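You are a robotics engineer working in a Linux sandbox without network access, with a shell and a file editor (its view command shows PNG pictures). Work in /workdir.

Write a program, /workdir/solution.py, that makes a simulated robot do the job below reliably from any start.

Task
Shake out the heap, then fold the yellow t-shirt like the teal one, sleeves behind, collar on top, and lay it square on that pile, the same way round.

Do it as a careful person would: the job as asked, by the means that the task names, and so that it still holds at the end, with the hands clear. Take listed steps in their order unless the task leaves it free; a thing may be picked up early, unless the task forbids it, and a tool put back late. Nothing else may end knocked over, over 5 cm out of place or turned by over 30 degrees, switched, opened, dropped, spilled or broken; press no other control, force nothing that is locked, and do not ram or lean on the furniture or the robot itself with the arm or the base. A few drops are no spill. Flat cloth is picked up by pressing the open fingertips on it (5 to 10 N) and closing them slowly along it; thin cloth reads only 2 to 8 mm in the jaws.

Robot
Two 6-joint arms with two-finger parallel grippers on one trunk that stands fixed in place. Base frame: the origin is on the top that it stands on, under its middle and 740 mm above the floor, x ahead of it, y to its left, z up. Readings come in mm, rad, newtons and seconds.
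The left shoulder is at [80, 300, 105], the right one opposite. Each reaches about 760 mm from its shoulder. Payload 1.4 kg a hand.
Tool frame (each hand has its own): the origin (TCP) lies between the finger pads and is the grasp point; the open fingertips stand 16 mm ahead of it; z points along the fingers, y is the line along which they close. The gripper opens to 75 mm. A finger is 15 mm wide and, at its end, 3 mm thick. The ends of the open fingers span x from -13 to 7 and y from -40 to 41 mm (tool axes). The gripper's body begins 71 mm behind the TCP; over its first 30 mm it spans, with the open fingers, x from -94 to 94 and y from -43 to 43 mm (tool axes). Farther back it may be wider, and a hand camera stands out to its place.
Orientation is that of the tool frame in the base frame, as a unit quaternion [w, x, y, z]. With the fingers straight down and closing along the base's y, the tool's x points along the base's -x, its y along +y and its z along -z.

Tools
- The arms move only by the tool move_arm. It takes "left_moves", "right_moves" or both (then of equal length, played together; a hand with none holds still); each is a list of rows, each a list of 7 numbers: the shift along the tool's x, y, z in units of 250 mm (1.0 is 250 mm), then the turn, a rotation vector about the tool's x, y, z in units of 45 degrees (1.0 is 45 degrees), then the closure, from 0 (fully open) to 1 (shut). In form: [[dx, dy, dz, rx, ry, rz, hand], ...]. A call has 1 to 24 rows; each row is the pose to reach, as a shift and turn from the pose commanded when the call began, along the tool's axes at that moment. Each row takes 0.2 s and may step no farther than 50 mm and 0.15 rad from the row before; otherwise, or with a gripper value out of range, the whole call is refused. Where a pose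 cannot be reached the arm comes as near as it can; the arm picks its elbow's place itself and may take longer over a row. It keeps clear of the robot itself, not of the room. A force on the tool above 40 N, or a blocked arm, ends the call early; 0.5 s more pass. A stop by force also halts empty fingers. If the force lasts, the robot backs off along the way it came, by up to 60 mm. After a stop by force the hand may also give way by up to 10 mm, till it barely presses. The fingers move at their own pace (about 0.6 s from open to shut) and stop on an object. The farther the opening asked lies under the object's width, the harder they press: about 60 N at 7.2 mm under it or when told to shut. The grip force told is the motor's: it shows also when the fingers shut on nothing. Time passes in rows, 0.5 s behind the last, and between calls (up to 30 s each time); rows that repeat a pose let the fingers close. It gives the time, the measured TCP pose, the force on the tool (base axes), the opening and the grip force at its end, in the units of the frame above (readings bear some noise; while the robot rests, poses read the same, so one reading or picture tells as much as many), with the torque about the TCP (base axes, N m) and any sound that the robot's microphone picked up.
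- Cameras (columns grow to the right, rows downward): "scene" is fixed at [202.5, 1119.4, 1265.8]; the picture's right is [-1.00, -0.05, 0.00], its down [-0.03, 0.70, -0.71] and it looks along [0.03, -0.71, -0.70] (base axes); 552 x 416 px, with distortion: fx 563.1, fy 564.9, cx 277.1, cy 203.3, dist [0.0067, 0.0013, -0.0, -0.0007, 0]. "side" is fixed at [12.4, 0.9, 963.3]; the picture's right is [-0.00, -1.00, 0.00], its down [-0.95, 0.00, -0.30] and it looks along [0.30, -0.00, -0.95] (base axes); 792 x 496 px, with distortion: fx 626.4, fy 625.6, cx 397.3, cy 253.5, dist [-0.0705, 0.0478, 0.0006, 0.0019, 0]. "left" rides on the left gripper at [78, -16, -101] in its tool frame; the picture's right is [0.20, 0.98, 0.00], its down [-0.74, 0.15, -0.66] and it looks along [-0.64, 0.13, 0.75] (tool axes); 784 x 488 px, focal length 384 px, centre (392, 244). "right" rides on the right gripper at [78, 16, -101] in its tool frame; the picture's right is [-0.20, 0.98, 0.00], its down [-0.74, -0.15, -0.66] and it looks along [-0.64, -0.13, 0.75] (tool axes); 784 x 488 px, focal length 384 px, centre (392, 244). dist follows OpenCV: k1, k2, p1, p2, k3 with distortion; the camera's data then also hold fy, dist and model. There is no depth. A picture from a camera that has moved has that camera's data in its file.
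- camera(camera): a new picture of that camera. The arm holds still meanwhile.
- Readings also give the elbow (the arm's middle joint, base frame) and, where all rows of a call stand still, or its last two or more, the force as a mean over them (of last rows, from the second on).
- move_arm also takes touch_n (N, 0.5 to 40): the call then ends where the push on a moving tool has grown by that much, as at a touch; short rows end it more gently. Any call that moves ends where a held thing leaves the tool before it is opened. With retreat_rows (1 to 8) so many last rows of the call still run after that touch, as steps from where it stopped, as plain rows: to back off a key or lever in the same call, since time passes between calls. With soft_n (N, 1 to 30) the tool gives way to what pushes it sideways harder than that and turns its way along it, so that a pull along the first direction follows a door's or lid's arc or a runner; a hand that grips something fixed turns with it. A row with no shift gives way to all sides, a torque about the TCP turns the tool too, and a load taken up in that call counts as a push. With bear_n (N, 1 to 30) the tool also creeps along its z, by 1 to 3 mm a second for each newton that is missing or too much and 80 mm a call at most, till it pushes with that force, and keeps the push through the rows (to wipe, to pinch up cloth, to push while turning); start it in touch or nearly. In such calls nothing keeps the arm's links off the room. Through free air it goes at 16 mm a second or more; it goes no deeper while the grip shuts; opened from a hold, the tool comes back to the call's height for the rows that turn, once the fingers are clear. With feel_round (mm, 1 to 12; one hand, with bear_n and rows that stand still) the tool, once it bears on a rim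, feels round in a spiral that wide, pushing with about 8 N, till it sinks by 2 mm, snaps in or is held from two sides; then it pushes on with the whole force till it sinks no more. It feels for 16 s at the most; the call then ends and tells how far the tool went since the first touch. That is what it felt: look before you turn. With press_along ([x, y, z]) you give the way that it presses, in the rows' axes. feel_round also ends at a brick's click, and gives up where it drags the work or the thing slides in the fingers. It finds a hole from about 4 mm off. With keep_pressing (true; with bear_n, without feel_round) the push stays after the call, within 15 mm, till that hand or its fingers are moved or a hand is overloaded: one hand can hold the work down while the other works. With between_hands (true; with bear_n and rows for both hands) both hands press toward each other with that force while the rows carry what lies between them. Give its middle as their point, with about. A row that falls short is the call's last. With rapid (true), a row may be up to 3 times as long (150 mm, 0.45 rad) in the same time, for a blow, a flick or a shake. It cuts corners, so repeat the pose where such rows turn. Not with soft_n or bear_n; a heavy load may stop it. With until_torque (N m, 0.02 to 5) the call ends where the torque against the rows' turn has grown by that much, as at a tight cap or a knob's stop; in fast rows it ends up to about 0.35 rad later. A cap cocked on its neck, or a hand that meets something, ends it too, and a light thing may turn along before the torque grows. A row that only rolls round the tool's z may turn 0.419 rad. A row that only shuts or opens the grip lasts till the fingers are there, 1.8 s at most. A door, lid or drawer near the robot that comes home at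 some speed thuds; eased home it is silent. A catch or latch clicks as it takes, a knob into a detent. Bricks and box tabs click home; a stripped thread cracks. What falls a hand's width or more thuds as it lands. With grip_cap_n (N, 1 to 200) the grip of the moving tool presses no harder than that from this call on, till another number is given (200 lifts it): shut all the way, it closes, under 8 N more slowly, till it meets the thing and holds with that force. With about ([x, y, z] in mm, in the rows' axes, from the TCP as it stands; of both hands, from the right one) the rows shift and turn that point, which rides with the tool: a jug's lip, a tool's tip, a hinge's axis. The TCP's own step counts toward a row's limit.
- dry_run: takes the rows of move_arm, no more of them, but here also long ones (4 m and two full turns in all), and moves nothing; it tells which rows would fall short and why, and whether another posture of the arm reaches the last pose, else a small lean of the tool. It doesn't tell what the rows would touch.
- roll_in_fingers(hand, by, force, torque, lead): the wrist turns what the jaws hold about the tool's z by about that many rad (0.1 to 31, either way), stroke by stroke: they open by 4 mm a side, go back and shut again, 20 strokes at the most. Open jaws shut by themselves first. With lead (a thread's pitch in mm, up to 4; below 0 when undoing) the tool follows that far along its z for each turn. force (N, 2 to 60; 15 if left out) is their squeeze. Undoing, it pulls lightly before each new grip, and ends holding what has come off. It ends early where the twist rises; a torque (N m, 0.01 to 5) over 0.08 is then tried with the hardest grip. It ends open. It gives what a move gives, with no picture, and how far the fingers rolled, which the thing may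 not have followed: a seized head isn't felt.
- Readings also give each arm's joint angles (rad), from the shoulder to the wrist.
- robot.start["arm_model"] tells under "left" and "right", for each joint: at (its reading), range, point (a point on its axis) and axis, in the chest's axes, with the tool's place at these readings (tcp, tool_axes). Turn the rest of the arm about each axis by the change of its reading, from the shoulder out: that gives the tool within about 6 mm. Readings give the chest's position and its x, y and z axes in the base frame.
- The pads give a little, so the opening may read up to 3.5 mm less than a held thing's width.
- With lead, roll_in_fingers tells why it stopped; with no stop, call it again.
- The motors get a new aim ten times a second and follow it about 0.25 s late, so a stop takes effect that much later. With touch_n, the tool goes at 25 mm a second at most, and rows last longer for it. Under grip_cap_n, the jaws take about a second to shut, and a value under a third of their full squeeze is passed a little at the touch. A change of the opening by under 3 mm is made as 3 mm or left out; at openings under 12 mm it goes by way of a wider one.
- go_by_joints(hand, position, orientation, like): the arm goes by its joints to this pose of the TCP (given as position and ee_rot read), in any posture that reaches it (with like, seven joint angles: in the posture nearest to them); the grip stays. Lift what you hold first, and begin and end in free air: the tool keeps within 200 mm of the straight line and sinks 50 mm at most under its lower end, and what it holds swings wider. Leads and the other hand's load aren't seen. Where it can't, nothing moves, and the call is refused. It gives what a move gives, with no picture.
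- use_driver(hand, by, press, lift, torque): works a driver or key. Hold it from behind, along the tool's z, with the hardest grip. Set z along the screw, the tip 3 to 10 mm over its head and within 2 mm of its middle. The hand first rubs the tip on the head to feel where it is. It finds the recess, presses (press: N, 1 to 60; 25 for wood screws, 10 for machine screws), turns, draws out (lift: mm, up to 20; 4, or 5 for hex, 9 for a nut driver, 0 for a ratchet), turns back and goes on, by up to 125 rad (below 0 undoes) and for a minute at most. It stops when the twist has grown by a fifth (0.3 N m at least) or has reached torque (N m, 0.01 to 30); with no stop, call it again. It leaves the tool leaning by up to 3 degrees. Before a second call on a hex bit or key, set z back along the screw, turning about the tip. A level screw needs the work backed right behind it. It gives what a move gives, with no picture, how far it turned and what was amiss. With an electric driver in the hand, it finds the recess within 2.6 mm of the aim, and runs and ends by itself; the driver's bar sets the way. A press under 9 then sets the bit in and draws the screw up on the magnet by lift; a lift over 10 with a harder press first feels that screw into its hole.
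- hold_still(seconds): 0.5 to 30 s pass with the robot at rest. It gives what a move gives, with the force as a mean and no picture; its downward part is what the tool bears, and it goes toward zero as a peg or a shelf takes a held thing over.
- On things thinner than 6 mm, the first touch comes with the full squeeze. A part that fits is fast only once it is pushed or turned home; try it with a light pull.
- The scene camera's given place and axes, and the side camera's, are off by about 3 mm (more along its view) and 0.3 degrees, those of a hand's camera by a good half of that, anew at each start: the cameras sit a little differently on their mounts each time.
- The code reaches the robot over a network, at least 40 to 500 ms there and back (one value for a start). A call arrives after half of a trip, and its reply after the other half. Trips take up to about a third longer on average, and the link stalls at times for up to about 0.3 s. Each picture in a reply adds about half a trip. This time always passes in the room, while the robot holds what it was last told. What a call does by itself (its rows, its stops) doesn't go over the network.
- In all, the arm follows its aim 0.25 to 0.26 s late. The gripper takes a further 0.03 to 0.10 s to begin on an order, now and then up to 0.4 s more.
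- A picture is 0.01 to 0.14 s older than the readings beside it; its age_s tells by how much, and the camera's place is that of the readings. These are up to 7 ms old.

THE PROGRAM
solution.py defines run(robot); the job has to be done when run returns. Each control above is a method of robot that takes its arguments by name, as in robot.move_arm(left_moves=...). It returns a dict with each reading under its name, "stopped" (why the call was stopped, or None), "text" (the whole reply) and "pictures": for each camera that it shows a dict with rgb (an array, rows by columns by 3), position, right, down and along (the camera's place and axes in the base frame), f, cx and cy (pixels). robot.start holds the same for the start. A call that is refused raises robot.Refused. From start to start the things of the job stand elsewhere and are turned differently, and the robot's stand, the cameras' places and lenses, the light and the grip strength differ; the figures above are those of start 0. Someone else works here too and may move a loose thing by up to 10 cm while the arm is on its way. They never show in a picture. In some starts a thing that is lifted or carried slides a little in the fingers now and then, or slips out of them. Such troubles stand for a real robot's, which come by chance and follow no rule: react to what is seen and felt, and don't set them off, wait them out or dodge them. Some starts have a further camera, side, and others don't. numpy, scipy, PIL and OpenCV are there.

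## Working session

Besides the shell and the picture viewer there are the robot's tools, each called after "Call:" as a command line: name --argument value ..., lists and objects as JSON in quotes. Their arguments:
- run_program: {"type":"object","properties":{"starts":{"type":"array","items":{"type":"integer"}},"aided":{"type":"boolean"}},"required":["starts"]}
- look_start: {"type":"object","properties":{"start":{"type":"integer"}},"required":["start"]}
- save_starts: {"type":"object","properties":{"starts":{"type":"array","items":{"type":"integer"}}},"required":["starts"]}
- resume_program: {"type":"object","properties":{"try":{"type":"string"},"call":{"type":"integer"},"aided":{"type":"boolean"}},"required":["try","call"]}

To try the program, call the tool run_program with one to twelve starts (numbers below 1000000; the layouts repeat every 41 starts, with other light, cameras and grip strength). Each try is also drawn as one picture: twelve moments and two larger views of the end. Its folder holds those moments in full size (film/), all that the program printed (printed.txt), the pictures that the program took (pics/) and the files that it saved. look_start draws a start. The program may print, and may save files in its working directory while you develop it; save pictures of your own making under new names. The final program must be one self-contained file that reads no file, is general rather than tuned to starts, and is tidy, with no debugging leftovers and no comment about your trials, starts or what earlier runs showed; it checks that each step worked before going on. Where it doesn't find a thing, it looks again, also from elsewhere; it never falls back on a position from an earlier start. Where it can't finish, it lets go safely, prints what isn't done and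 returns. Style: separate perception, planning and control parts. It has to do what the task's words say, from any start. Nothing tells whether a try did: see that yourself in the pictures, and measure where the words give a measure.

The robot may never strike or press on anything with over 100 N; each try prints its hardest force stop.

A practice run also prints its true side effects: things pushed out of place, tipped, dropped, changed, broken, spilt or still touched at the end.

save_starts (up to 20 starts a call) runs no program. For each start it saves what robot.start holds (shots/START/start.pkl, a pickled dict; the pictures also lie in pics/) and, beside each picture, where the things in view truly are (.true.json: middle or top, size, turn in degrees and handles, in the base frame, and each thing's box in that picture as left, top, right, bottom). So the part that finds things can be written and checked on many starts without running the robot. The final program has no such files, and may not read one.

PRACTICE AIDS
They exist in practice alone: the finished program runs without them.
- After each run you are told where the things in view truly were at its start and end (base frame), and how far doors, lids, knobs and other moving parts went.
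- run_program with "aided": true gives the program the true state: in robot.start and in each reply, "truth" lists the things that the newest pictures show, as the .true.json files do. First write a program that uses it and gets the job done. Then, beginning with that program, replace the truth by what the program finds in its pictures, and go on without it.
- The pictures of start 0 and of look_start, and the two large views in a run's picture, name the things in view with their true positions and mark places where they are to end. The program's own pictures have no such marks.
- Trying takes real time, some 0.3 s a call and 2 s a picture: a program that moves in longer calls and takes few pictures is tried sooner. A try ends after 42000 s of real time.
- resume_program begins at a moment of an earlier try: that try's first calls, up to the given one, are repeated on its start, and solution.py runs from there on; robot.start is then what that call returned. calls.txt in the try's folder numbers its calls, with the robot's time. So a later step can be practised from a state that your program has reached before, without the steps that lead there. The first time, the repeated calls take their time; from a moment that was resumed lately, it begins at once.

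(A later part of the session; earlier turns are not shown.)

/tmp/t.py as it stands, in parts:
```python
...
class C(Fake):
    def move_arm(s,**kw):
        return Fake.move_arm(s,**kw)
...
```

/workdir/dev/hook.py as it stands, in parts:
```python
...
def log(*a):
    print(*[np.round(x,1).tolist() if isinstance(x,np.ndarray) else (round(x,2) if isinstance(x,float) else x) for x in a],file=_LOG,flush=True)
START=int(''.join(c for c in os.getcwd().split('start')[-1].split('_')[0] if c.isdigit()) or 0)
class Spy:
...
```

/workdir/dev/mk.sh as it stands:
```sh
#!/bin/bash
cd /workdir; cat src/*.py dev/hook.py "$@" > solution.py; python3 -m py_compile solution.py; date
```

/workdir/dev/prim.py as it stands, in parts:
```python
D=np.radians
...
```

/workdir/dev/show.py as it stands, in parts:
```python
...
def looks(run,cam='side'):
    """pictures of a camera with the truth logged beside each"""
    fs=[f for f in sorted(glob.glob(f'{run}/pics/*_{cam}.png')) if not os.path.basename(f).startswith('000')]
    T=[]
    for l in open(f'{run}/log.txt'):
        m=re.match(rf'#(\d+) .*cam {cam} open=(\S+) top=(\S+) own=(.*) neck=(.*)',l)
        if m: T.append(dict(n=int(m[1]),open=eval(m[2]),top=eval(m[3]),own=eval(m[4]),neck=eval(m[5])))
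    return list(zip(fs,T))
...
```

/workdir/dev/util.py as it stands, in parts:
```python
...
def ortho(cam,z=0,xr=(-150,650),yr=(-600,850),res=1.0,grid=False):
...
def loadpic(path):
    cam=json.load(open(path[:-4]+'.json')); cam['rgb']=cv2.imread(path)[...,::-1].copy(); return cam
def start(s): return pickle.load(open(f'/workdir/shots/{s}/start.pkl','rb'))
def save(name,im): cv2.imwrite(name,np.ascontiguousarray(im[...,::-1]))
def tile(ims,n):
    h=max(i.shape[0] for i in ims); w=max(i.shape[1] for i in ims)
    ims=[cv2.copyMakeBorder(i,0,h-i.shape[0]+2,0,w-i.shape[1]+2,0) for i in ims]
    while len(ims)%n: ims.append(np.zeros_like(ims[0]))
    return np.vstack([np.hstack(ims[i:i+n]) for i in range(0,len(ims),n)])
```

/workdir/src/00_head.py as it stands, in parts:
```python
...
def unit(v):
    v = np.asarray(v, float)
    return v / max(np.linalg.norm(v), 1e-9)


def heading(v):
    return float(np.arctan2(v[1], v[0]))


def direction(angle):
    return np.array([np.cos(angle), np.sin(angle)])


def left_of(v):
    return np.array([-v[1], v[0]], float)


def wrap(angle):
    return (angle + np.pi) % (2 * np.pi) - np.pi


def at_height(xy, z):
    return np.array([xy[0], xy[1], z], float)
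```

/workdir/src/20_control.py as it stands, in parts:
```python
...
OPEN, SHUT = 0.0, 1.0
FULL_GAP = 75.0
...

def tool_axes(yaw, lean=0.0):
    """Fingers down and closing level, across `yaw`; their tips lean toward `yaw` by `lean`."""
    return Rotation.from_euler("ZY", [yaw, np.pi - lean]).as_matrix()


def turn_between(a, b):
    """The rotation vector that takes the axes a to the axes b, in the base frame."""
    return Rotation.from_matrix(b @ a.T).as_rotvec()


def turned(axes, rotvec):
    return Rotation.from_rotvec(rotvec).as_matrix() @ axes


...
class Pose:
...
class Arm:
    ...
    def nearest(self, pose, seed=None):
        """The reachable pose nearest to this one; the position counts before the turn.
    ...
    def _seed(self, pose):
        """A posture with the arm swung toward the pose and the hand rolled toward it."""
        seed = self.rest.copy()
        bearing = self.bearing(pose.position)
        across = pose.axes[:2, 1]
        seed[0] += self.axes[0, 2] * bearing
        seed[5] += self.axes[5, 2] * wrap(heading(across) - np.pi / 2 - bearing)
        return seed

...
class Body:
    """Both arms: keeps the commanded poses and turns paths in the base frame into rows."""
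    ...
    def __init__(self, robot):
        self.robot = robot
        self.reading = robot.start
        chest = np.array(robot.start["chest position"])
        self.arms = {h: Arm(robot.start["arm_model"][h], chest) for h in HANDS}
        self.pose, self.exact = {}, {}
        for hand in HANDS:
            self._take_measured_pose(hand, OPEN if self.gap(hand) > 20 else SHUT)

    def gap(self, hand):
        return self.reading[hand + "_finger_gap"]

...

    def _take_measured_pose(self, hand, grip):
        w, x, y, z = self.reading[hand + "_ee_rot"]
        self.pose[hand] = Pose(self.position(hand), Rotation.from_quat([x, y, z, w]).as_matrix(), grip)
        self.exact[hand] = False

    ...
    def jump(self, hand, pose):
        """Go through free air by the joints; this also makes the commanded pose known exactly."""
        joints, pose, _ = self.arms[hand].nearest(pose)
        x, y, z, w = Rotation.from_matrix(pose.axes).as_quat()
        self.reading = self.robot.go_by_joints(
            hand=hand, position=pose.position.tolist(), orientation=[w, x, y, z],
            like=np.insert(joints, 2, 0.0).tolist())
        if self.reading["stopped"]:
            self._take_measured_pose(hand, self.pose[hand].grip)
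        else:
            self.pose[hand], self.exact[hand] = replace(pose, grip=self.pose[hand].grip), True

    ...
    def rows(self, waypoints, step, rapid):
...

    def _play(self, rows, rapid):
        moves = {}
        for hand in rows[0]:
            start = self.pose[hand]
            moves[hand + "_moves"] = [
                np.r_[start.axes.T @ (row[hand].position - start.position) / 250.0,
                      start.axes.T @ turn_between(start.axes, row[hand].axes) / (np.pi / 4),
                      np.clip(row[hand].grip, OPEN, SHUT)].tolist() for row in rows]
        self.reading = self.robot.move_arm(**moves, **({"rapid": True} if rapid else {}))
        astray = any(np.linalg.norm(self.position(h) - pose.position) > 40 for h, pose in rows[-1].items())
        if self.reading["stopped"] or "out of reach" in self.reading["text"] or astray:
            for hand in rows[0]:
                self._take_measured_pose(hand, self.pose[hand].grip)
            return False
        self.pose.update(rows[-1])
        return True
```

View /workdir/tmp/a.png

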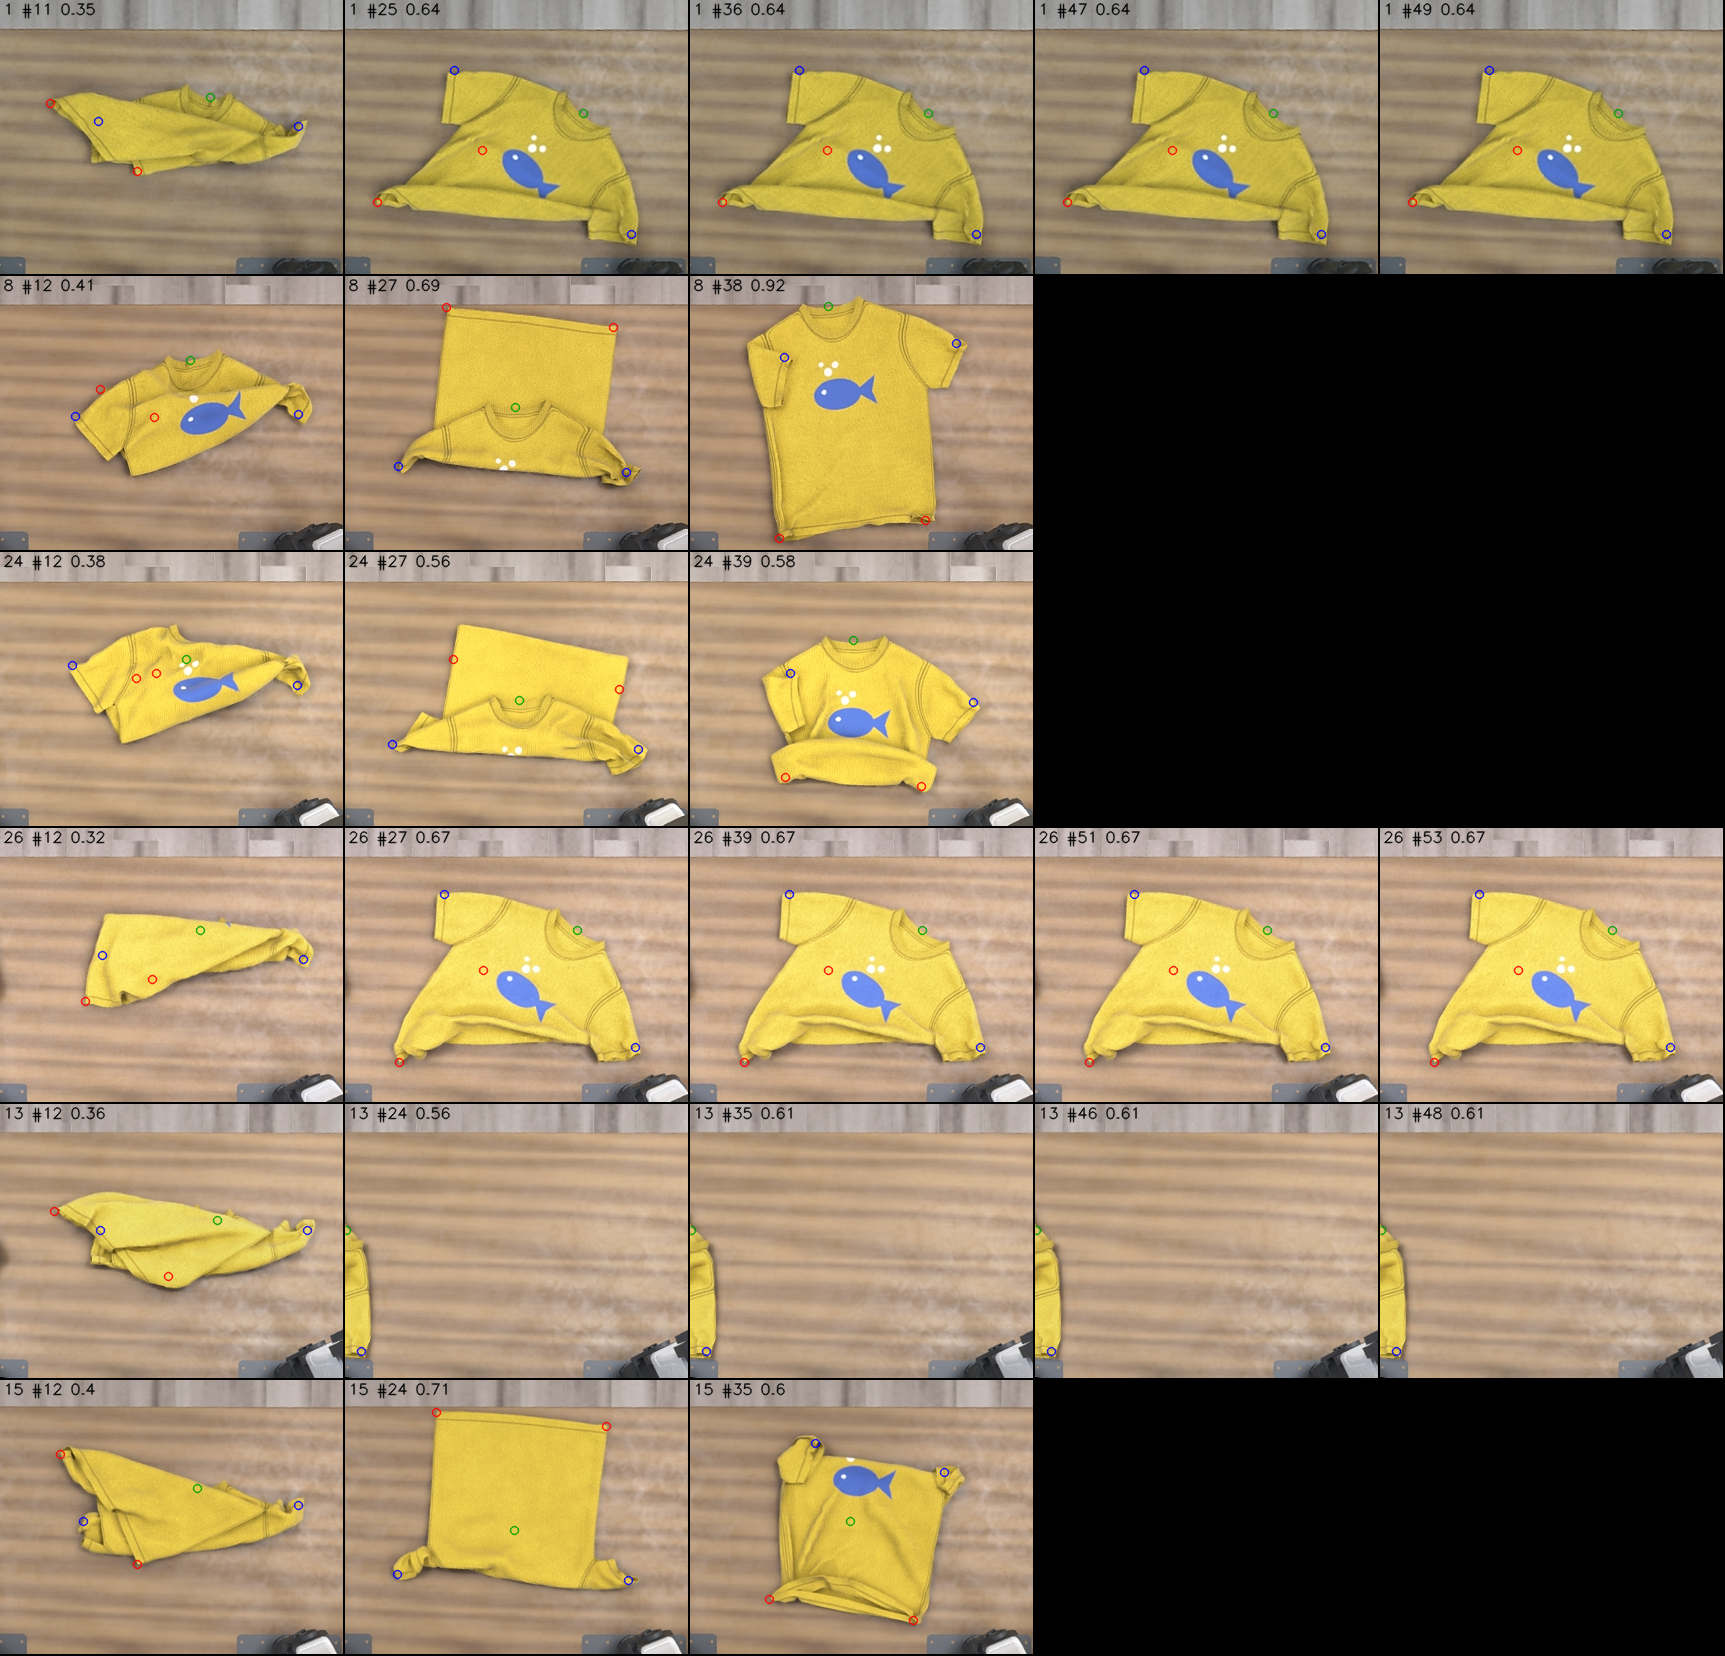

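View /workdir/tmp/b.png

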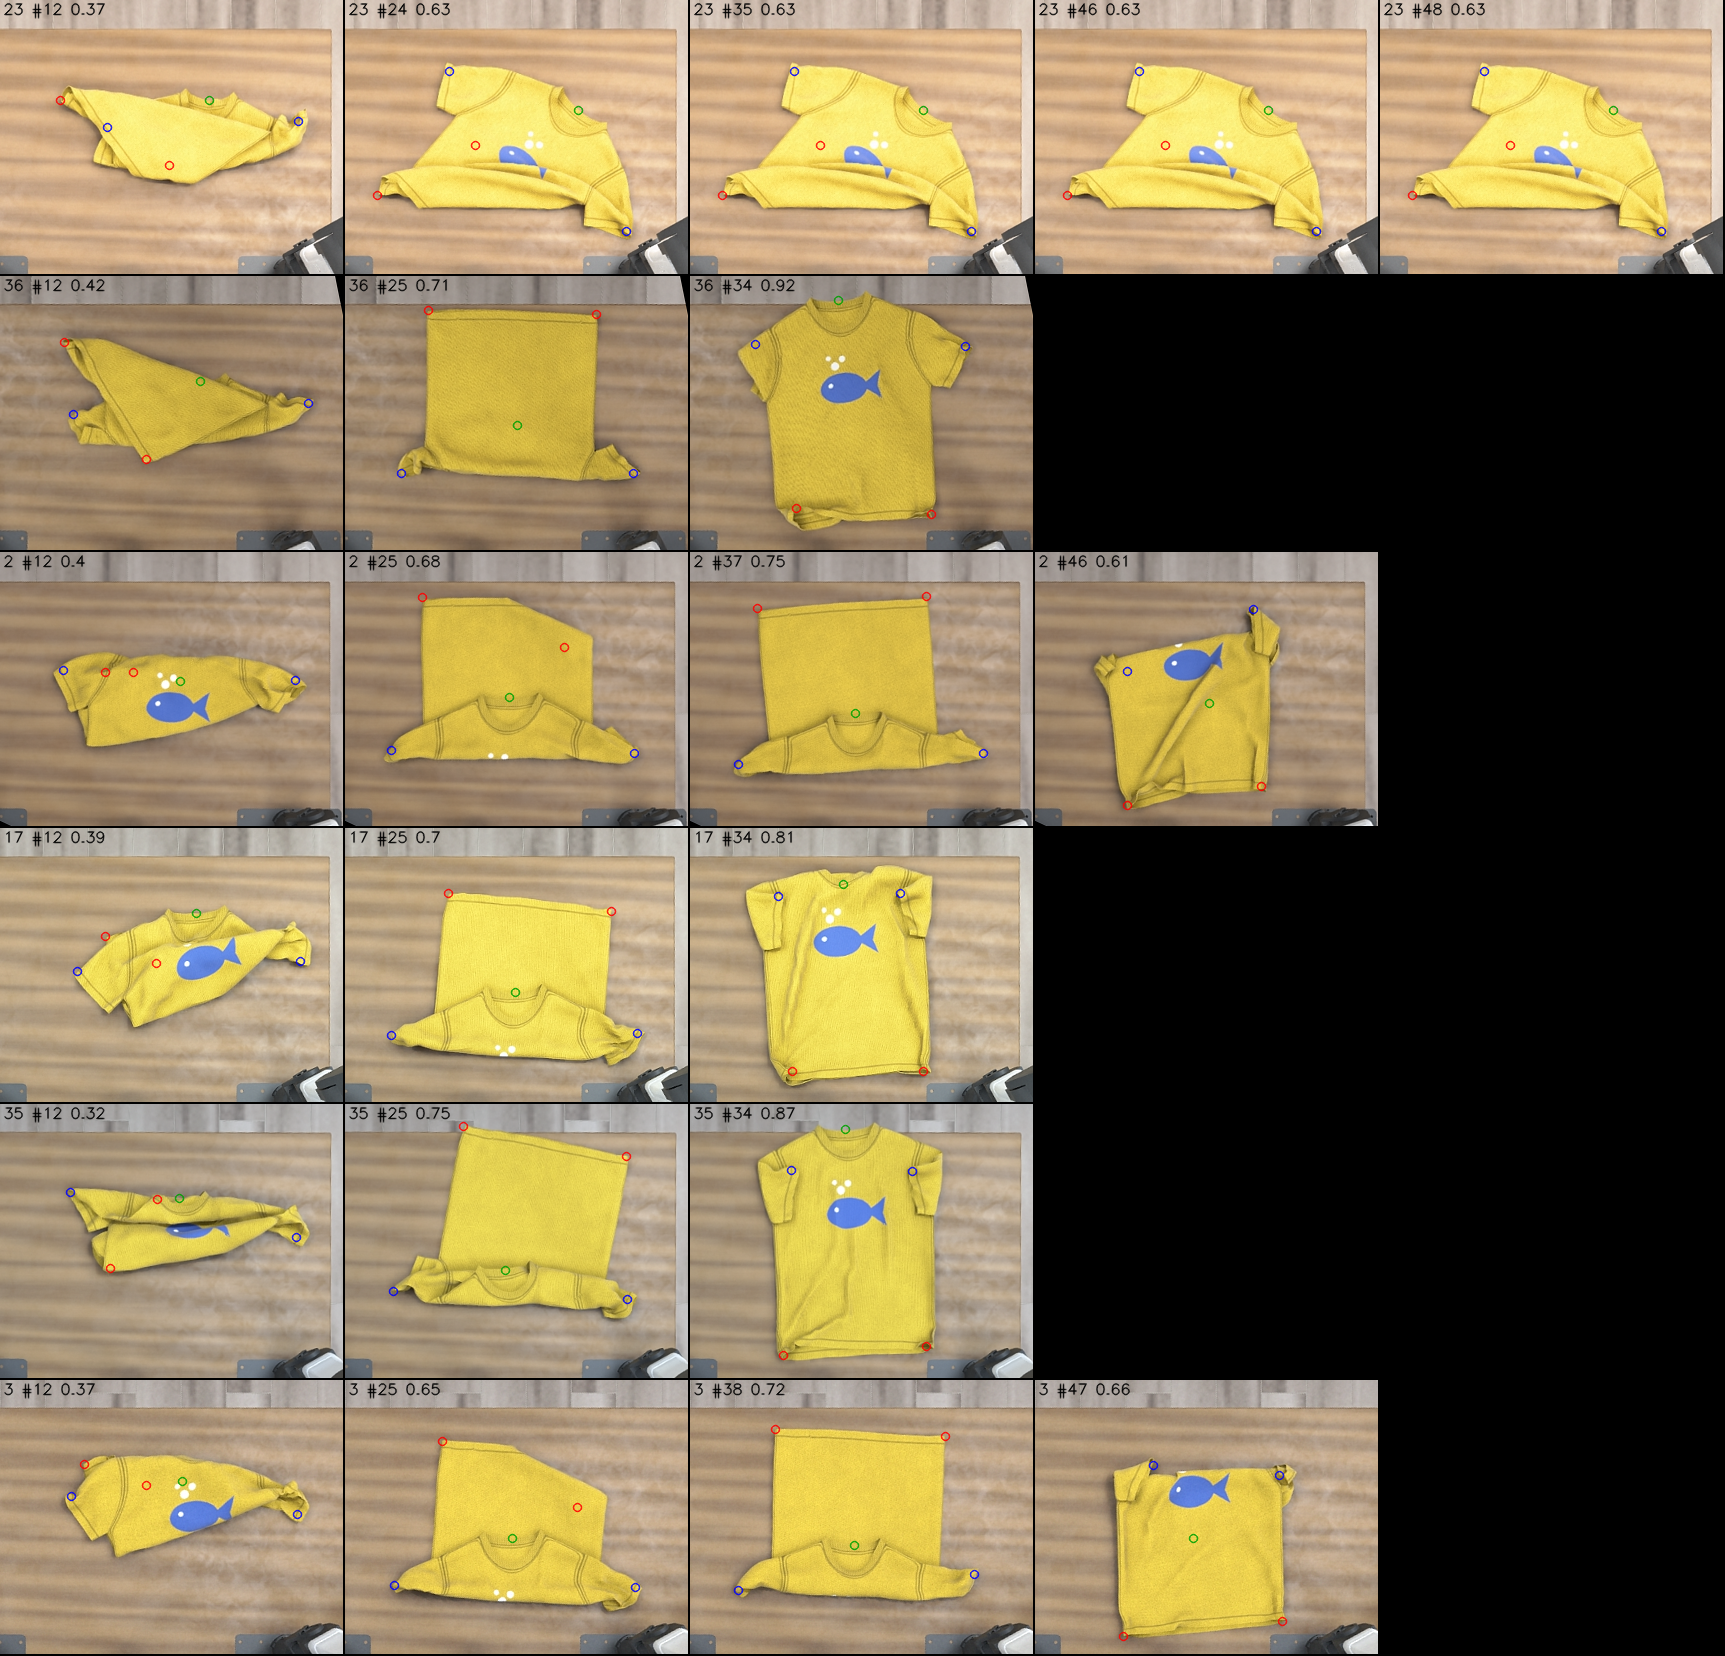

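```bash
cd /workdir && sed -n 13,34p runs/009_start13/log.txt | cut -c1-260; echo; sed -n 27,44p runs/009_start1/log.txt | cut -c1-300; echo; grep -h "^hem" runs/009_start{8,36,15,17,35,2,3}/log.txt
```

```text
#12 t=None cam side open=0.36 top=38.0 own=[[375, 147, 8], [252, -70, 1], [340, -334, 14], [339, 60, 2]] neck=[359, -164, 2]
two [381.5, 142.0] [356.0, -344.0] (np.float64(-1.7865112331214865), np.float64(0.0)) (np.float64(-0.8878132148350207), np.float64(0.0)) 440 1
#13 t=29.8 real 3 move_arm n=14 | l [310, 263, 164] gap 58.1 F [-2, 1, -2] | r [294, -402, 164] gap 48.3 F [0, -1, 0] 
#14 t=32.4 real 2 move_arm n=7 | l [375, 129, 133] gap 49.0 F [-1, 2, -2] | r [343, -332, 131] gap 48.3 F [-2, 0, -1] 
#15 t=35.6 real 45 move_arm n=12 | l [377, 127, 37] gap 3.7 F [0, 0, 0] | r [343, -333, 39] gap 2.0 F [-1, 0, 0] 
gaps {'left': 3.7, 'right': 2.0}
#16 t=40.0 real 78 move_arm n=18 | l [398, 157, 386] gap 3.7 F [0, -1, -2] | r [398, -276, 396] gap 2.0 F [-1, 2, -2] 
#17 t=41.7 real 23 move_arm n=5 | l [388, 158, 408] gap 3.7 F [0, -1, 2] | r [395, -274, 403] gap 2.0 F [-2, 0, 2] 
#18 t=None cam scene open=0.16 top=472.0 own=[[377, 144, 395], [376, 24, 264], [388, -277, 400], [381, 116, 160]] neck=[394, -139, 190]
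#19 t=47.0 real 78 move_arm n=22 | l [180, 161, 34] gap 3.7 F [2, -2, 1] | r [230, -278, 44] gap 2.0 F [3, 0, 2]  right hand out of reach, approached as far as the arm can: row 21 (row 21: the arm would meet the robot's body; short by 48.0 mm and 0.07 rad)
#20 t=48.5 real 28 move_arm n=7 | l [170, 163, 45] gap 45.6 F [0, 0, 0] | r [222, -277, 47] gap 44.5 F [1, -1, -1]  right hand out of reach, approached as far as the arm can: row 4 (row 4: the arm would meet the robot's body; short by 7.0 mm and 0.0 rad)
#21 t=50.0 real 25 move_arm n=13 | l [176, 188, 64] gap 1.7 F [1, -1, 0] | r [222, -277, 47] gap 0.0 F [0, -1, -1]  right hand out of reach, approached as far as the arm can: row 1 (row 1: the arm would meet the robot's body; short by 24.0 mm and 0.122 rad)
#22 t=52.0 real 44 go_by_joints n=0 | l [192, 536, 226] gap 1.7 F [-2, -2, -3] 
#23 t=53.7 real 34 go_by_joints n=0 | r [190, -539, 228] gap 0.0 F [-1, 3, -3] 
#24 t=None cam side open=0.56 top=233.0 own=[[147, 553, 188], [297, 479, 42], [110, 218, 5], [432, 465, 5]] neck=[340, 248, 13]
hem [array([147., 553.]), array([297., 479.])] [0.0, 87.2066511224918] sleeves [array([432., 465.]), array([110., 218.])] [8.485281374238571, 8.746427842267952]
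two [432.0, 465.0] [110.0, 218.0] (np.float64(0.7026634788348556), np.float64(0.0)) (np.float64(0.701356962579655), np.float64(0.4886921905584123)) 420 1
#25 t=59.9 real 109 move_arm n=22 | l [417, 458, 131] gap 49.6 F [-4, -1, -2] | r [124, 228, 135] gap 51.0 F [1, -4, -2] 
#26 t=60.9 real 14 move_arm n=12 | l [420, 456, 85] gap 49.6 F [2, 0, 2] | r [124, 228, 106] gap 51.0 F [0, 0, 0]  right hand out of reach, approached as far as the arm can: row 1 (row 1: the arm would meet the other arm; short by 22.0 mm and 0.017 rad)
gaps {'left': 49.6, 'right': 51.0}
#27 t=65.1 real 104 move_arm n=17 | l [404, 148, 389] gap 0.0 F [-1, 0, -2] | r [399, -268, 394] gap 0.0 F [-1, 0, -1] 
#28 t=66.8 real 31 move_arm n=5 | l [398, 152, 404] gap 0.0 F [0, 0, 2] | r [389, -270, 406] gap 0.0 F [0, 0, 2] 

#24 t=50.9 real 1 go_by_joints n=0 | r [188, -540, 228] gap 45.1 F [0, 1, -1] 
#25 t=None cam side open=0.64 top=30.0 own=[[195, 189, 4], [294, -12, 2], [134, -295, 8], [446, 42, 1]] neck=[365, -203, 2]
hem [array([195., 189.]), array([294., -12.])] [2.121320343559643, 63.95701681598352] sleeves [array([446.,  42.]), array([ 134., -295.])] [0.0, 10.5]
two [446.0, 42.0] [134.0, -295.0] (np.float64(0.3844824506059683), np.float64(0.0)) (np.float64(0.8834981847832596), np.float64(0.0)) 420 0
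#26 t=56.1 real 4 move_arm n=18 | l [433, 39, 133] gap 48.5 F [-4, 4, -3] | r [148, -292, 136] gap 51.1 F [0, 0, 0]  right hand out of reach, approached as far as the arm can: row 18 (row 18: the arm would meet the robot's body; short by 12.0 mm and 0.105 rad)
#27 t=57.1 real 1 move_arm n=13 | l [433, 38, 107] gap 48.5 F [2, 0, 2] | r [148, -293, 134] gap 47.0 F [0, 0, 1]  right hand out of reach, approached as far as the arm can: row 1 (row 1: the arm would meet the robot's body; short by 33.0 mm and 0.052 rad)
gaps {'left': 48.5, 'right': 47.0}
#28 t=60.6 real 3 move_arm n=14 | l [402, 145, 382] gap 0.0 F [0, 0, -1] | r [401, -268, 389] gap 0.0 F [-1, 2, -2] 
#29 t=62.3 real 1 move_arm n=5 | l [399, 146, 397] gap 0.0 F [0, -1, 3] | r [401, -266, 401] gap 0.0 F [-1, 1, 1] 
#30 t=None cam scene open=0.64 top=30.0 own=[[195, 189, 4], [294, -12, 2], [134, -295, 8], [446, 42, 1]] neck=[365, -203, 2]
#31 t=66.2 real 3 move_arm n=17 | l [188, 147, 70] gap 0.0 F [0, 0, 1] | r [206, -269, 88] gap 0.0 F [2, -1, 1]  right hand out of reach, approached as far as the arm can: row 15 (row 15: the arm would meet the robot's body; short by 24.0 mm and 0.07 rad)
#32 t=68.2 real 2 move_arm n=7 | l [171, 146, 177] gap 44.8 F [0, 3, -2] | r [190, -270, 192] gap 45.5 F [-1, -2, -2] 
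#33 t=71.8 real 3 move_arm n=14 | l [190, 533, 235] gap 44.8 F [-1, -2, -3] | r [190, -537, 227] gap 45.5 F [-1, 1, -1] 
#34 t=72.6 real 1 go_by_joints n=0 | l [189, 538, 234] gap 44.8 F [0, 0, 1] 
#35 t=73.5 real 1 go_by_joints n=0 | r [190, -539, 228] gap 45.5 F [1, 0, 1] 
#36 t=None cam side open=0.64 top=30.0 own=[[195, 189, 4], [294, -12, 2], [134, -295, 8], [446, 42, 1]] neck=[365, -203, 2]
hem [array([195., 189.]), array([294., -12.])] [2.121320343559643, 63.95701681598352] sleeves [array([446.,  42.]), array([ 134., -295.])] [0.0, 10.5]
two [446.0, 42.0] [134.0, -295.0] (np.float64(0.38405136087386593), np.float64(0.0)) (np.float64(0.8740000864768394), np.float64(0.0)) 420 0

hem [array([521.,  57.]), array([ 483., -260.])] [0.0, 2.121320343559643] sleeves [array([219., 149.]), array([ 206., -284.])] [0.0, 16.770509831248425]
hem [array([514.,  92.]), array([ 506., -228.])] [0.0, 0.0] sleeves [array([204., 142.]), array([ 204., -298.])] [1.5, 4.743416490252569]
hem [array([518.,  77.]), array([ 491., -247.])] [0.0, 0.0] sleeves [array([211., 151.]), array([ 199., -288.])] [3.0, 7.5]
hem [array([455.,  53.]), array([ 421., -256.])] [0.0, 0.0] sleeves [array([185., 161.]), array([ 189., -305.])] [1.5, 8.077747210701755]
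hem [array([538.,  24.]), array([ 480., -285.])] [0.0, 0.0] sleeves [array([224., 158.]), array([ 209., -286.])] [0.0, 15.074813431681335]
hem [array([494., 103.]), array([ 399., -167.])] [0.0, 40.94203219186854] sleeves [array([203., 161.]), array([ 197., -300.])] [4.242640687119286, 6.18465843842649]
hem [array([472., 122.]), array([ 496., -200.])] [0.0, 0.0] sleeves [array([177., 158.]), array([ 197., -307.])] [3.3541019662496847, 6.363961030678928]
hem [array([464.,  64.]), array([ 338., -191.])] [2.121320343559643, 47.64714052280577] sleeves [array([190., 156.]), array([ 186., -302.])] [3.3541019662496847, 7.5]
hem [array([486.,  87.]), array([ 472., -236.])] [1.5, 0.0] sleeves [array([180., 157.]), array([ 211., -290.])] [4.743416490252569, 1.5]
```

View /workdir/runs/009_start13/film.png

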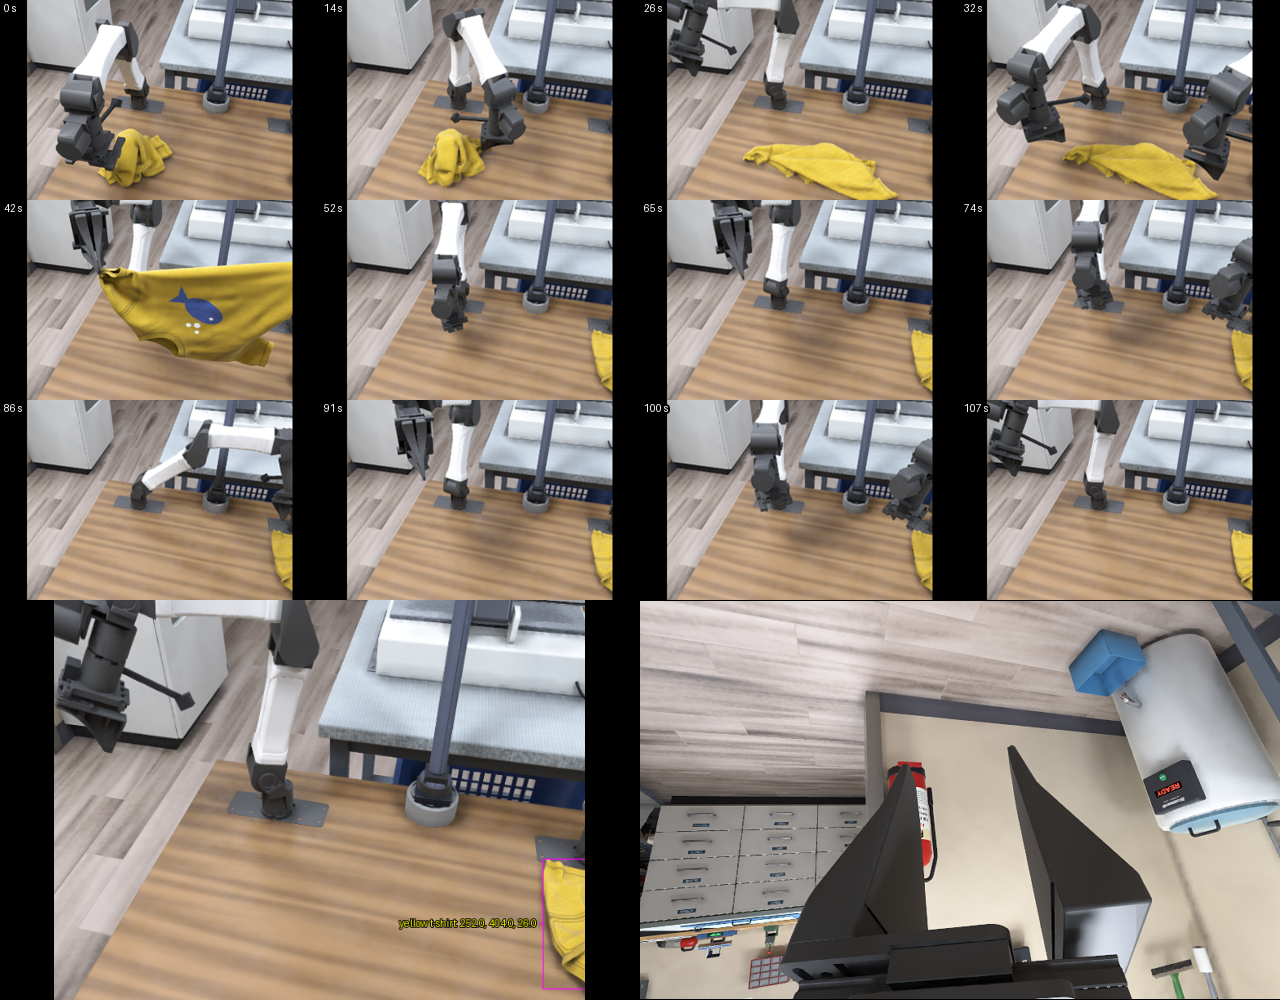

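```bash
cd /workdir && python3 - <<'E'
import sys; sys.path.insert(0,'dev')
from show import *
ims=[]
for s,k in ((36,-1),(8,-1),(26,-1)):
    f,T=looks(f'runs/009_start{s}')[k]
    im=ortho(loadpic(f),z=3,xr=(50,600),yr=(-330,220),res=1.0,grid=True); ims.append(im); print(T)
save('tmp/a.png',tile(ims,3))
m=start(0)['arm_model']['right']; print(np.round(m['range'],2).tolist()); print(np.round(m['point']).tolist(), np.round(m['axis'],1).tolist(), m['tcp'])
E
cat runs/009_start8/calls.txt | sed -n 24,30p | cut -c1-150
```

```text
{'n': 34, 'open': 0.92, 'top': 32.0, 'own': [[139, 47, 32], [126, -209, 25], [446, -274, 6], [449, 126, 1]], 'neck': [534, -33, 2]}
{'n': 38, 'open': 0.92, 'top': 30.0, 'own': [[82, 80, 30], [116, -197, 21], [451, -257, 6], [426, 71, 13]], 'neck': [523, -14, 2]}
{'n': 53, 'open': 0.67, 'top': 46.0, 'own': [[135, 147, 2], [310, -13, 2], [163, -301, 19], [453, 61, 1]], 'neck': [385, -191, 2]}
[[-2.58, 3.02], [-1.54, 2.06], [0.0, 0.0], [0.03, 3.05], [-1.54, 1.54], [0.03, 3.11], [-2.06, 2.06]]
[[60.0, -300.0, -41.0], [80.0, -300.0, 0.0], [80.0, -300.0, 0.0], [193.0, -299.0, 239.0], [444.0, -297.0, 260.0], [482.0, -296.0, 184.0], [441.0, -296.0, 150.0]] [[0.0, 0.0, 1.0], [-0.0, 1.0, 0.0], [0.0, 0.0, 0.0], [-0.0, 1.0, 0.0], [-0.0, 1.0, 0.0], [-1.0, -0.0, 0.0], [-0.0, 0.0, -1.0]] [392.7, -295.5, 20.8]
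24 59.8 s move_arm
25 60.9 s go_by_joints
26 62.0 s go_by_joints
27 62.3 s camera
28 66.2 s move_arm
29 69.6 s move_arm
30 73.7 s move_arm
```

View /workdir/tmp/a.png

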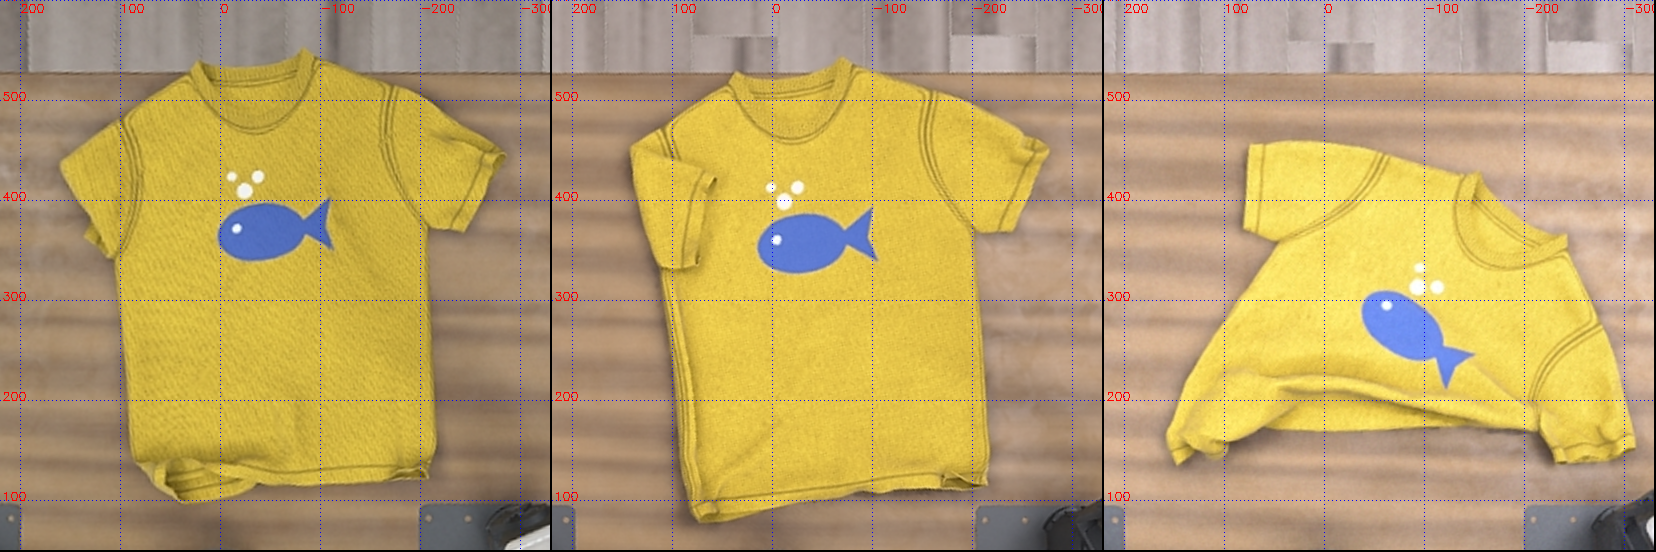

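```bash
cd /workdir && python3 - <<'E'
s=open('src/20_control.py').read()
old=s[s.index("def tool_axes("):s.index("def turn_between(")]
new='''def tool_axes(yaw, lean=0.0, toward=None):
    """Fingers down and closing across `yaw`; then their tips lean toward a heading (`yaw` if none)."""
    hinge = -left_of(direction(yaw if toward is None else toward))
    return turned(Rotation.from_euler("ZY", [yaw, np.pi]).as_matrix(), lean * at_height(hinge, 0.0))


def yaw_of(axes):
    """The yaw that the tool has once it is stood upright."""
    hinge = np.cross(axes[:, 2], [0.0, 0.0, -1.0])
    upright = turned(axes, unit(hinge) * np.arctan2(np.linalg.norm(hinge), -axes[2, 2]))
    return heading(-upright[:, 0])


'''
s=s.replace(old,new)
s=s.replace('''        across = pose.axes[:2, 1]
''','').replace("wrap(heading(across) - np.pi / 2 - bearing)","wrap(yaw_of(pose.axes) - bearing)")
s=s.replace('''            self._take_measured_pose(hand, OPEN if self.gap(hand) > 20 else SHUT)''','''            self._take_measured_pose(hand)''')
s=s.replace('''    def _take_measured_pose(self, hand, grip):
        w, x, y, z = self.reading[hand + "_ee_rot"]
''','''    def _take_measured_pose(self, hand):
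        w, x, y, z = self.reading[hand + "_ee_rot"]
        grip = SHUT if self.reading[hand + "_finger_force"] > 8 else grip_for(self.gap(hand))
''')
s=s.replace("self._take_measured_pose(hand, self.pose[hand].grip)","self._take_measured_pose(hand)")
s=s.replace('''def tool_axes(''','''def grip_for(gap):
    return float(np.clip(1 - gap / FULL_GAP, OPEN, SHUT))


def tool_axes(''',1)
old=s[s.index("    def _play(self"):s.index("        astray =")]
new='''    def _moves(self, rows):
        moves = {}
        for hand in rows[0]:
            start = self.pose[hand]
            moves[hand + "_moves"] = [
                np.r_[start.axes.T @ (row[hand].position - start.position) / 250.0,
                      start.axes.T @ turn_between(start.axes, row[hand].axes) / (np.pi / 4),
                      np.clip(row[hand].grip, OPEN, SHUT)].tolist() for row in rows]
        return moves

    def _play(self, rows, rapid):
        self.reading = self.robot.move_arm(**self._moves(rows), **({"rapid": True} if rapid else {}))
'''
s=s.replace(old,new)
open('src/20_control.py','w').write(s)
E
cat > dev/e6.py <<'E'
def run(robot):
    robot=Spy(robot); b=Body(robot); R=robot._r
    h='right'; arm=b.arms[h]; v=START%6
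    bear=D([10,45,80][v%3]); z=[20,120][v//3]
    first=True
    for lean in (0,-15,15):
      out=[]
      for rel in (-110,-90,-60,-30,0,30,60,90,110):
        P=lambda r: Pose(at_height(arm.foot+r*direction(bear),z),tool_axes(bear+D(rel),D(lean),bear),0.4)
        if lean<0 and z>50: continue
        try: b.jump(h,replace(P(240),position=P(240).position+[0,0,140-z]))
        except Exception as e: out.append((rel,'x')); continue
        rs=list(range(240,40,-10)); rows=[{h:arm.nearest(P(r))[1]} for r in rs]
        o=R.dry_run(**b._moves(rows))
        if first: log(o); first=False
        import re
        m=re.search(r'row (\d+)',o['text']); out.append((rel,rs[int(m[1])-1] if m else None))
      log('bear',np.degrees(bear),'z',z,'lean',lean,out)
E
dev/mk.sh dev/e6.py; grep -h "finger_force" -m2 runs/009_start8/printed.txt | head -2; python3 - <<'E'
import sys; sys.path.insert(0,'/workdir/dev')
from util import *
import numpy as np
L=[]
for s in range(41):
    T=json.load(open(f'/workdir/shots/{s}/pics/000_side.true.json'))['things']
    t=[x for x in T if 'teal' in x['name']]
    if not t: print('none',s); continue
    t=t[0]; 
    if s==0: print(t)
    c=np.array(t['middle'][:2]); a=np.radians([v for k,v in t.items() if 'turn' in k][0]-90); u=np.array([np.cos(a),np.sin(a)]); w=np.array([-u[1],u[0]])
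    f=np.array([60,300])
    L.append((s,*c,np.degrees(a),np.linalg.norm(c-114*u-f),np.linalg.norm(c+114*u-f),np.linalg.norm(c+95*w-f),np.linalg.norm(c-95*w-f),min((c+i*114*u-95*w)[1] for i in(1,-1))))
L=np.array(L); print('s x y ang r_near r_far r_left r_right ymin'); print(L.min(0).round(),L.max(0).round(),sep='\n'); print(L[np.argsort(L[:,4])[:6]].round()); print(np.sort(L[:,-1]).round())
E
```

```text
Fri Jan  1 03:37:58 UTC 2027
{'name': 'folded teal t-shirt', 'centre': [245.0, 495.0, 31.0], 'size': [189.0, 229.0, 21.0], 'yaw': 94.0, 'tilt': 0, 'foot_top_z': [21.0, 42.0], 'box': [17, 244, 116, 372]}Traceback (most recent call last):
  File "<stdin>", line 11, in <module>
KeyError: 'middle'
```

Call:
run_program --starts '[0,1,2,3,4,5]' --aided true

```text
start 0: the program crashed; ended at 0 s after 0 calls; force stops 0; side effects: none; picture: runs/010_start0/film.png
truly, at the start (base frame, mm): yellow t-shirt middle [327.0, -139.0, 32.0], its own corners (two of the hem, then the upper outer ends) [[406.0, -135.0, 1.0], [334.0, -144.0, 1.0], [278.0, -41.0, 1.0], [382.0, -216.0, 1.0]], the middle of its top edge [243.0, -117.0, 5.0], 21% lying open; folded teal t-shirt middle [245.0, 495.0, 31.0], turned 94.0 degrees; folded red t-shirt middle [244.0, 490.0, 10.0], turned 91.0 degrees
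truly, at the end (base frame, mm): yellow t-shirt middle [327.0, -139.0, 32.0], its own corners (two of the hem, then the upper outer ends) [[406.0, -135.0, 1.0], [334.0, -144.0, 1.0], [278.0, -41.0, 1.0], [382.0, -216.0, 1.0]], the middle of its top edge [243.0, -117.0, 5.0], 21% lying open; folded teal t-shirt middle [245.0, 495.0, 31.0], turned 94.0 degrees; folded red t-shirt middle [244.0, 490.0, 10.0], turned 91.0 degrees
Traceback (most recent call last):
  File "solution.py", line 391, in run
    bear=D([10,45,80][v%3]); z=[20,120][v//3]
         ^
NameError: name 'D' is not defined

start 1: the program crashed; ended at 0 s after 0 calls; force stops 0; side effects: none; picture: runs/010_start1/film.png
truly, at the start (base frame, mm): yellow t-shirt middle [333.0, -221.0, 32.0], its own corners (two of the hem, then the upper outer ends) [[254.0, -225.0, 1.0], [326.0, -216.0, 1.0], [382.0, -319.0, 1.0], [278.0, -144.0, 1.0]], the middle of its top edge [417.0, -243.0, 5.0], 20% lying open; folded teal t-shirt middle [330.0, 400.0, 31.0], turned 66.0 degrees; folded red t-shirt middle [332.0, 391.0, 10.0], turned 64.0 degrees
truly, at the end (base frame, mm): yellow t-shirt middle [333.0, -221.0, 32.0], its own corners (two of the hem, then the upper outer ends) [[254.0, -225.0, 1.0], [326.0, -216.0, 1.0], [382.0, -319.0, 1.0], [278.0, -144.0, 1.0]], the middle of its top edge [417.0, -243.0, 5.0], 20% lying open; folded teal t-shirt middle [330.0, 400.0, 31.0], turned 66.0 degrees; folded red t-shirt middle [332.0, 391.0, 10.0], turned 64.0 degrees
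Traceback (most recent call last):
  File "solution.py", line 391, in run
    bear=D([10,45,80][v%3]); z=[20,120][v//3]
         ^
NameError: name 'D' is not defined

start 2: the program crashed; ended at 0 s after 0 calls; force stops 0; side effects: none; picture: runs/010_start2/film.png
truly, at the start (base frame, mm): yellow t-shirt middle [327.0, -139.0, 32.0], its own corners (two of the hem, then the upper outer ends) [[406.0, -135.0, 1.0], [334.0, -144.0, 1.0], [278.0, -41.0, 1.0], [382.0, -216.0, 1.0]], the middle of its top edge [243.0, -117.0, 5.0], 21% lying open; folded teal t-shirt middle [244.0, 514.0, 31.0], turned 95.0 degrees; folded red t-shirt middle [243.0, 508.0, 10.0], turned 92.0 degrees
truly, at the end (base frame, mm): yellow t-shirt middle [327.0, -139.0, 32.0], its own corners (two of the hem, then the upper outer ends) [[406.0, -135.0, 1.0], [334.0, -144.0, 1.0], [278.0, -41.0, 1.0], [382.0, -216.0, 1.0]], the middle of its top edge [243.0, -117.0, 5.0], 21% lying open; folded teal t-shirt middle [244.0, 514.0, 31.0], turned 95.0 degrees; folded red t-shirt middle [243.0, 508.0, 10.0], turned 92.0 degrees
Traceback (most recent call last):
  File "solution.py", line 391, in run
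    bear=D([10,45,80][v%3]); z=[20,120][v//3]
         ^
NameError: name 'D' is not defined

start 3: the program crashed; ended at 0 s after 0 calls; force stops 0; side effects: none; picture: runs/010_start3/film.png
truly, at the start (base frame, mm): yellow t-shirt middle [333.0, -221.0, 32.0], its own corners (two of the hem, then the upper outer ends) [[254.0, -225.0, 1.0], [326.0, -216.0, 1.0], [382.0, -319.0, 1.0], [278.0, -144.0, 1.0]], the middle of its top edge [417.0, -243.0, 5.0], 20% lying open; folded teal t-shirt middle [259.0, 434.0, 31.0], turned 96.0 degrees; folded red t-shirt middle [259.0, 427.0, 10.0], turned 94.0 degrees
truly, at the end (base frame, mm): yellow t-shirt middle [333.0, -221.0, 32.0], its own corners (two of the hem, then the upper outer ends) [[254.0, -225.0, 1.0], [326.0, -216.0, 1.0], [382.0, -319.0, 1.0], [278.0, -144.0, 1.0]], the middle of its top edge [417.0, -243.0, 5.0], 20% lying open; folded teal t-shirt middle [259.0, 434.0, 31.0], turned 96.0 degrees; folded red t-shirt middle [259.0, 427.0, 10.0], turned 94.0 degrees
Traceback (most recent call last):
  File "solution.py", line 391, in run
    bear=D([10,45,80][v%3]); z=[20,120][v//3]
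         ^
NameError: name 'D' is not defined

start 4: the program crashed; ended at 0 s after 0 calls; force stops 0; side effects: none; picture: runs/010_start4/film.png
truly, at the start (base frame, mm): yellow t-shirt middle [327.0, -239.0, 32.0], its own corners (two of the hem, then the upper outer ends) [[406.0, -235.0, 1.0], [334.0, -244.0, 1.0], [278.0, -141.0, 1.0], [382.0, -316.0, 1.0]], the middle of its top edge [243.0, -217.0, 5.0], 21% lying open; folded teal t-shirt middle [299.0, 368.0, 31.0], turned 82.0 degrees; folded red t-shirt middle [301.0, 370.0, 10.0], turned 79.0 degrees
truly, at the end (base frame, mm): yellow t-shirt middle [327.0, -239.0, 32.0], its own corners (two of the hem, then the upper outer ends) [[406.0, -235.0, 1.0], [334.0, -244.0, 1.0], [278.0, -141.0, 1.0], [382.0, -316.0, 1.0]], the middle of its top edge [243.0, -217.0, 5.0], 21% lying open; folded teal t-shirt middle [299.0, 368.0, 31.0], turned 82.0 degrees; folded red t-shirt middle [301.0, 370.0, 10.0], turned 79.0 degrees
Traceback (most recent call last):
  File "solution.py", line 391, in run
    bear=D([10,45,80][v%3]); z=[20,120][v//3]
         ^
NameError: name 'D' is not defined

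start 5: the program crashed; ended at 0 s after 0 calls; force stops 0; side effects: none; picture: runs/010_start5/film.png
truly, at the start (base frame, mm): yellow t-shirt middle [333.0, -121.0, 32.0], its own corners (two of the hem, then the upper outer ends) [[254.0, -125.0, 1.0], [326.0, -116.0, 1.0], [382.0, -219.0, 1.0], [278.0, -44.0, 1.0]], the middle of its top edge [417.0, -143.0, 5.0], 20% lying open; folded red t-shirt middle [217.0, 500.0, 10.0], turned 90.0 degrees; folded teal t-shirt middle [216.0, 504.0, 31.0], turned 93.0 degrees
truly, at the end (base frame, mm): yellow t-shirt middle [333.0, -121.0, 32.0], its own corners (two of the hem, then the upper outer ends) [[254.0, -125.0, 1.0], [326.0, -116.0, 1.0], [382.0, -219.0, 1.0], [278.0, -44.0, 1.0]], the middle of its top edge [417.0, -143.0, 5.0], 20% lying open; folded red t-shirt middle [217.0, 500.0, 10.0], turned 90.0 degrees; folded teal t-shirt middle [216.0, 504.0, 31.0], turned 93.0 degrees
Traceback (most recent call last):
  File "solution.py", line 391, in run
    bear=D([10,45,80][v%3]); z=[20,120][v//3]
         ^
NameError: name 'D' is not defined
```

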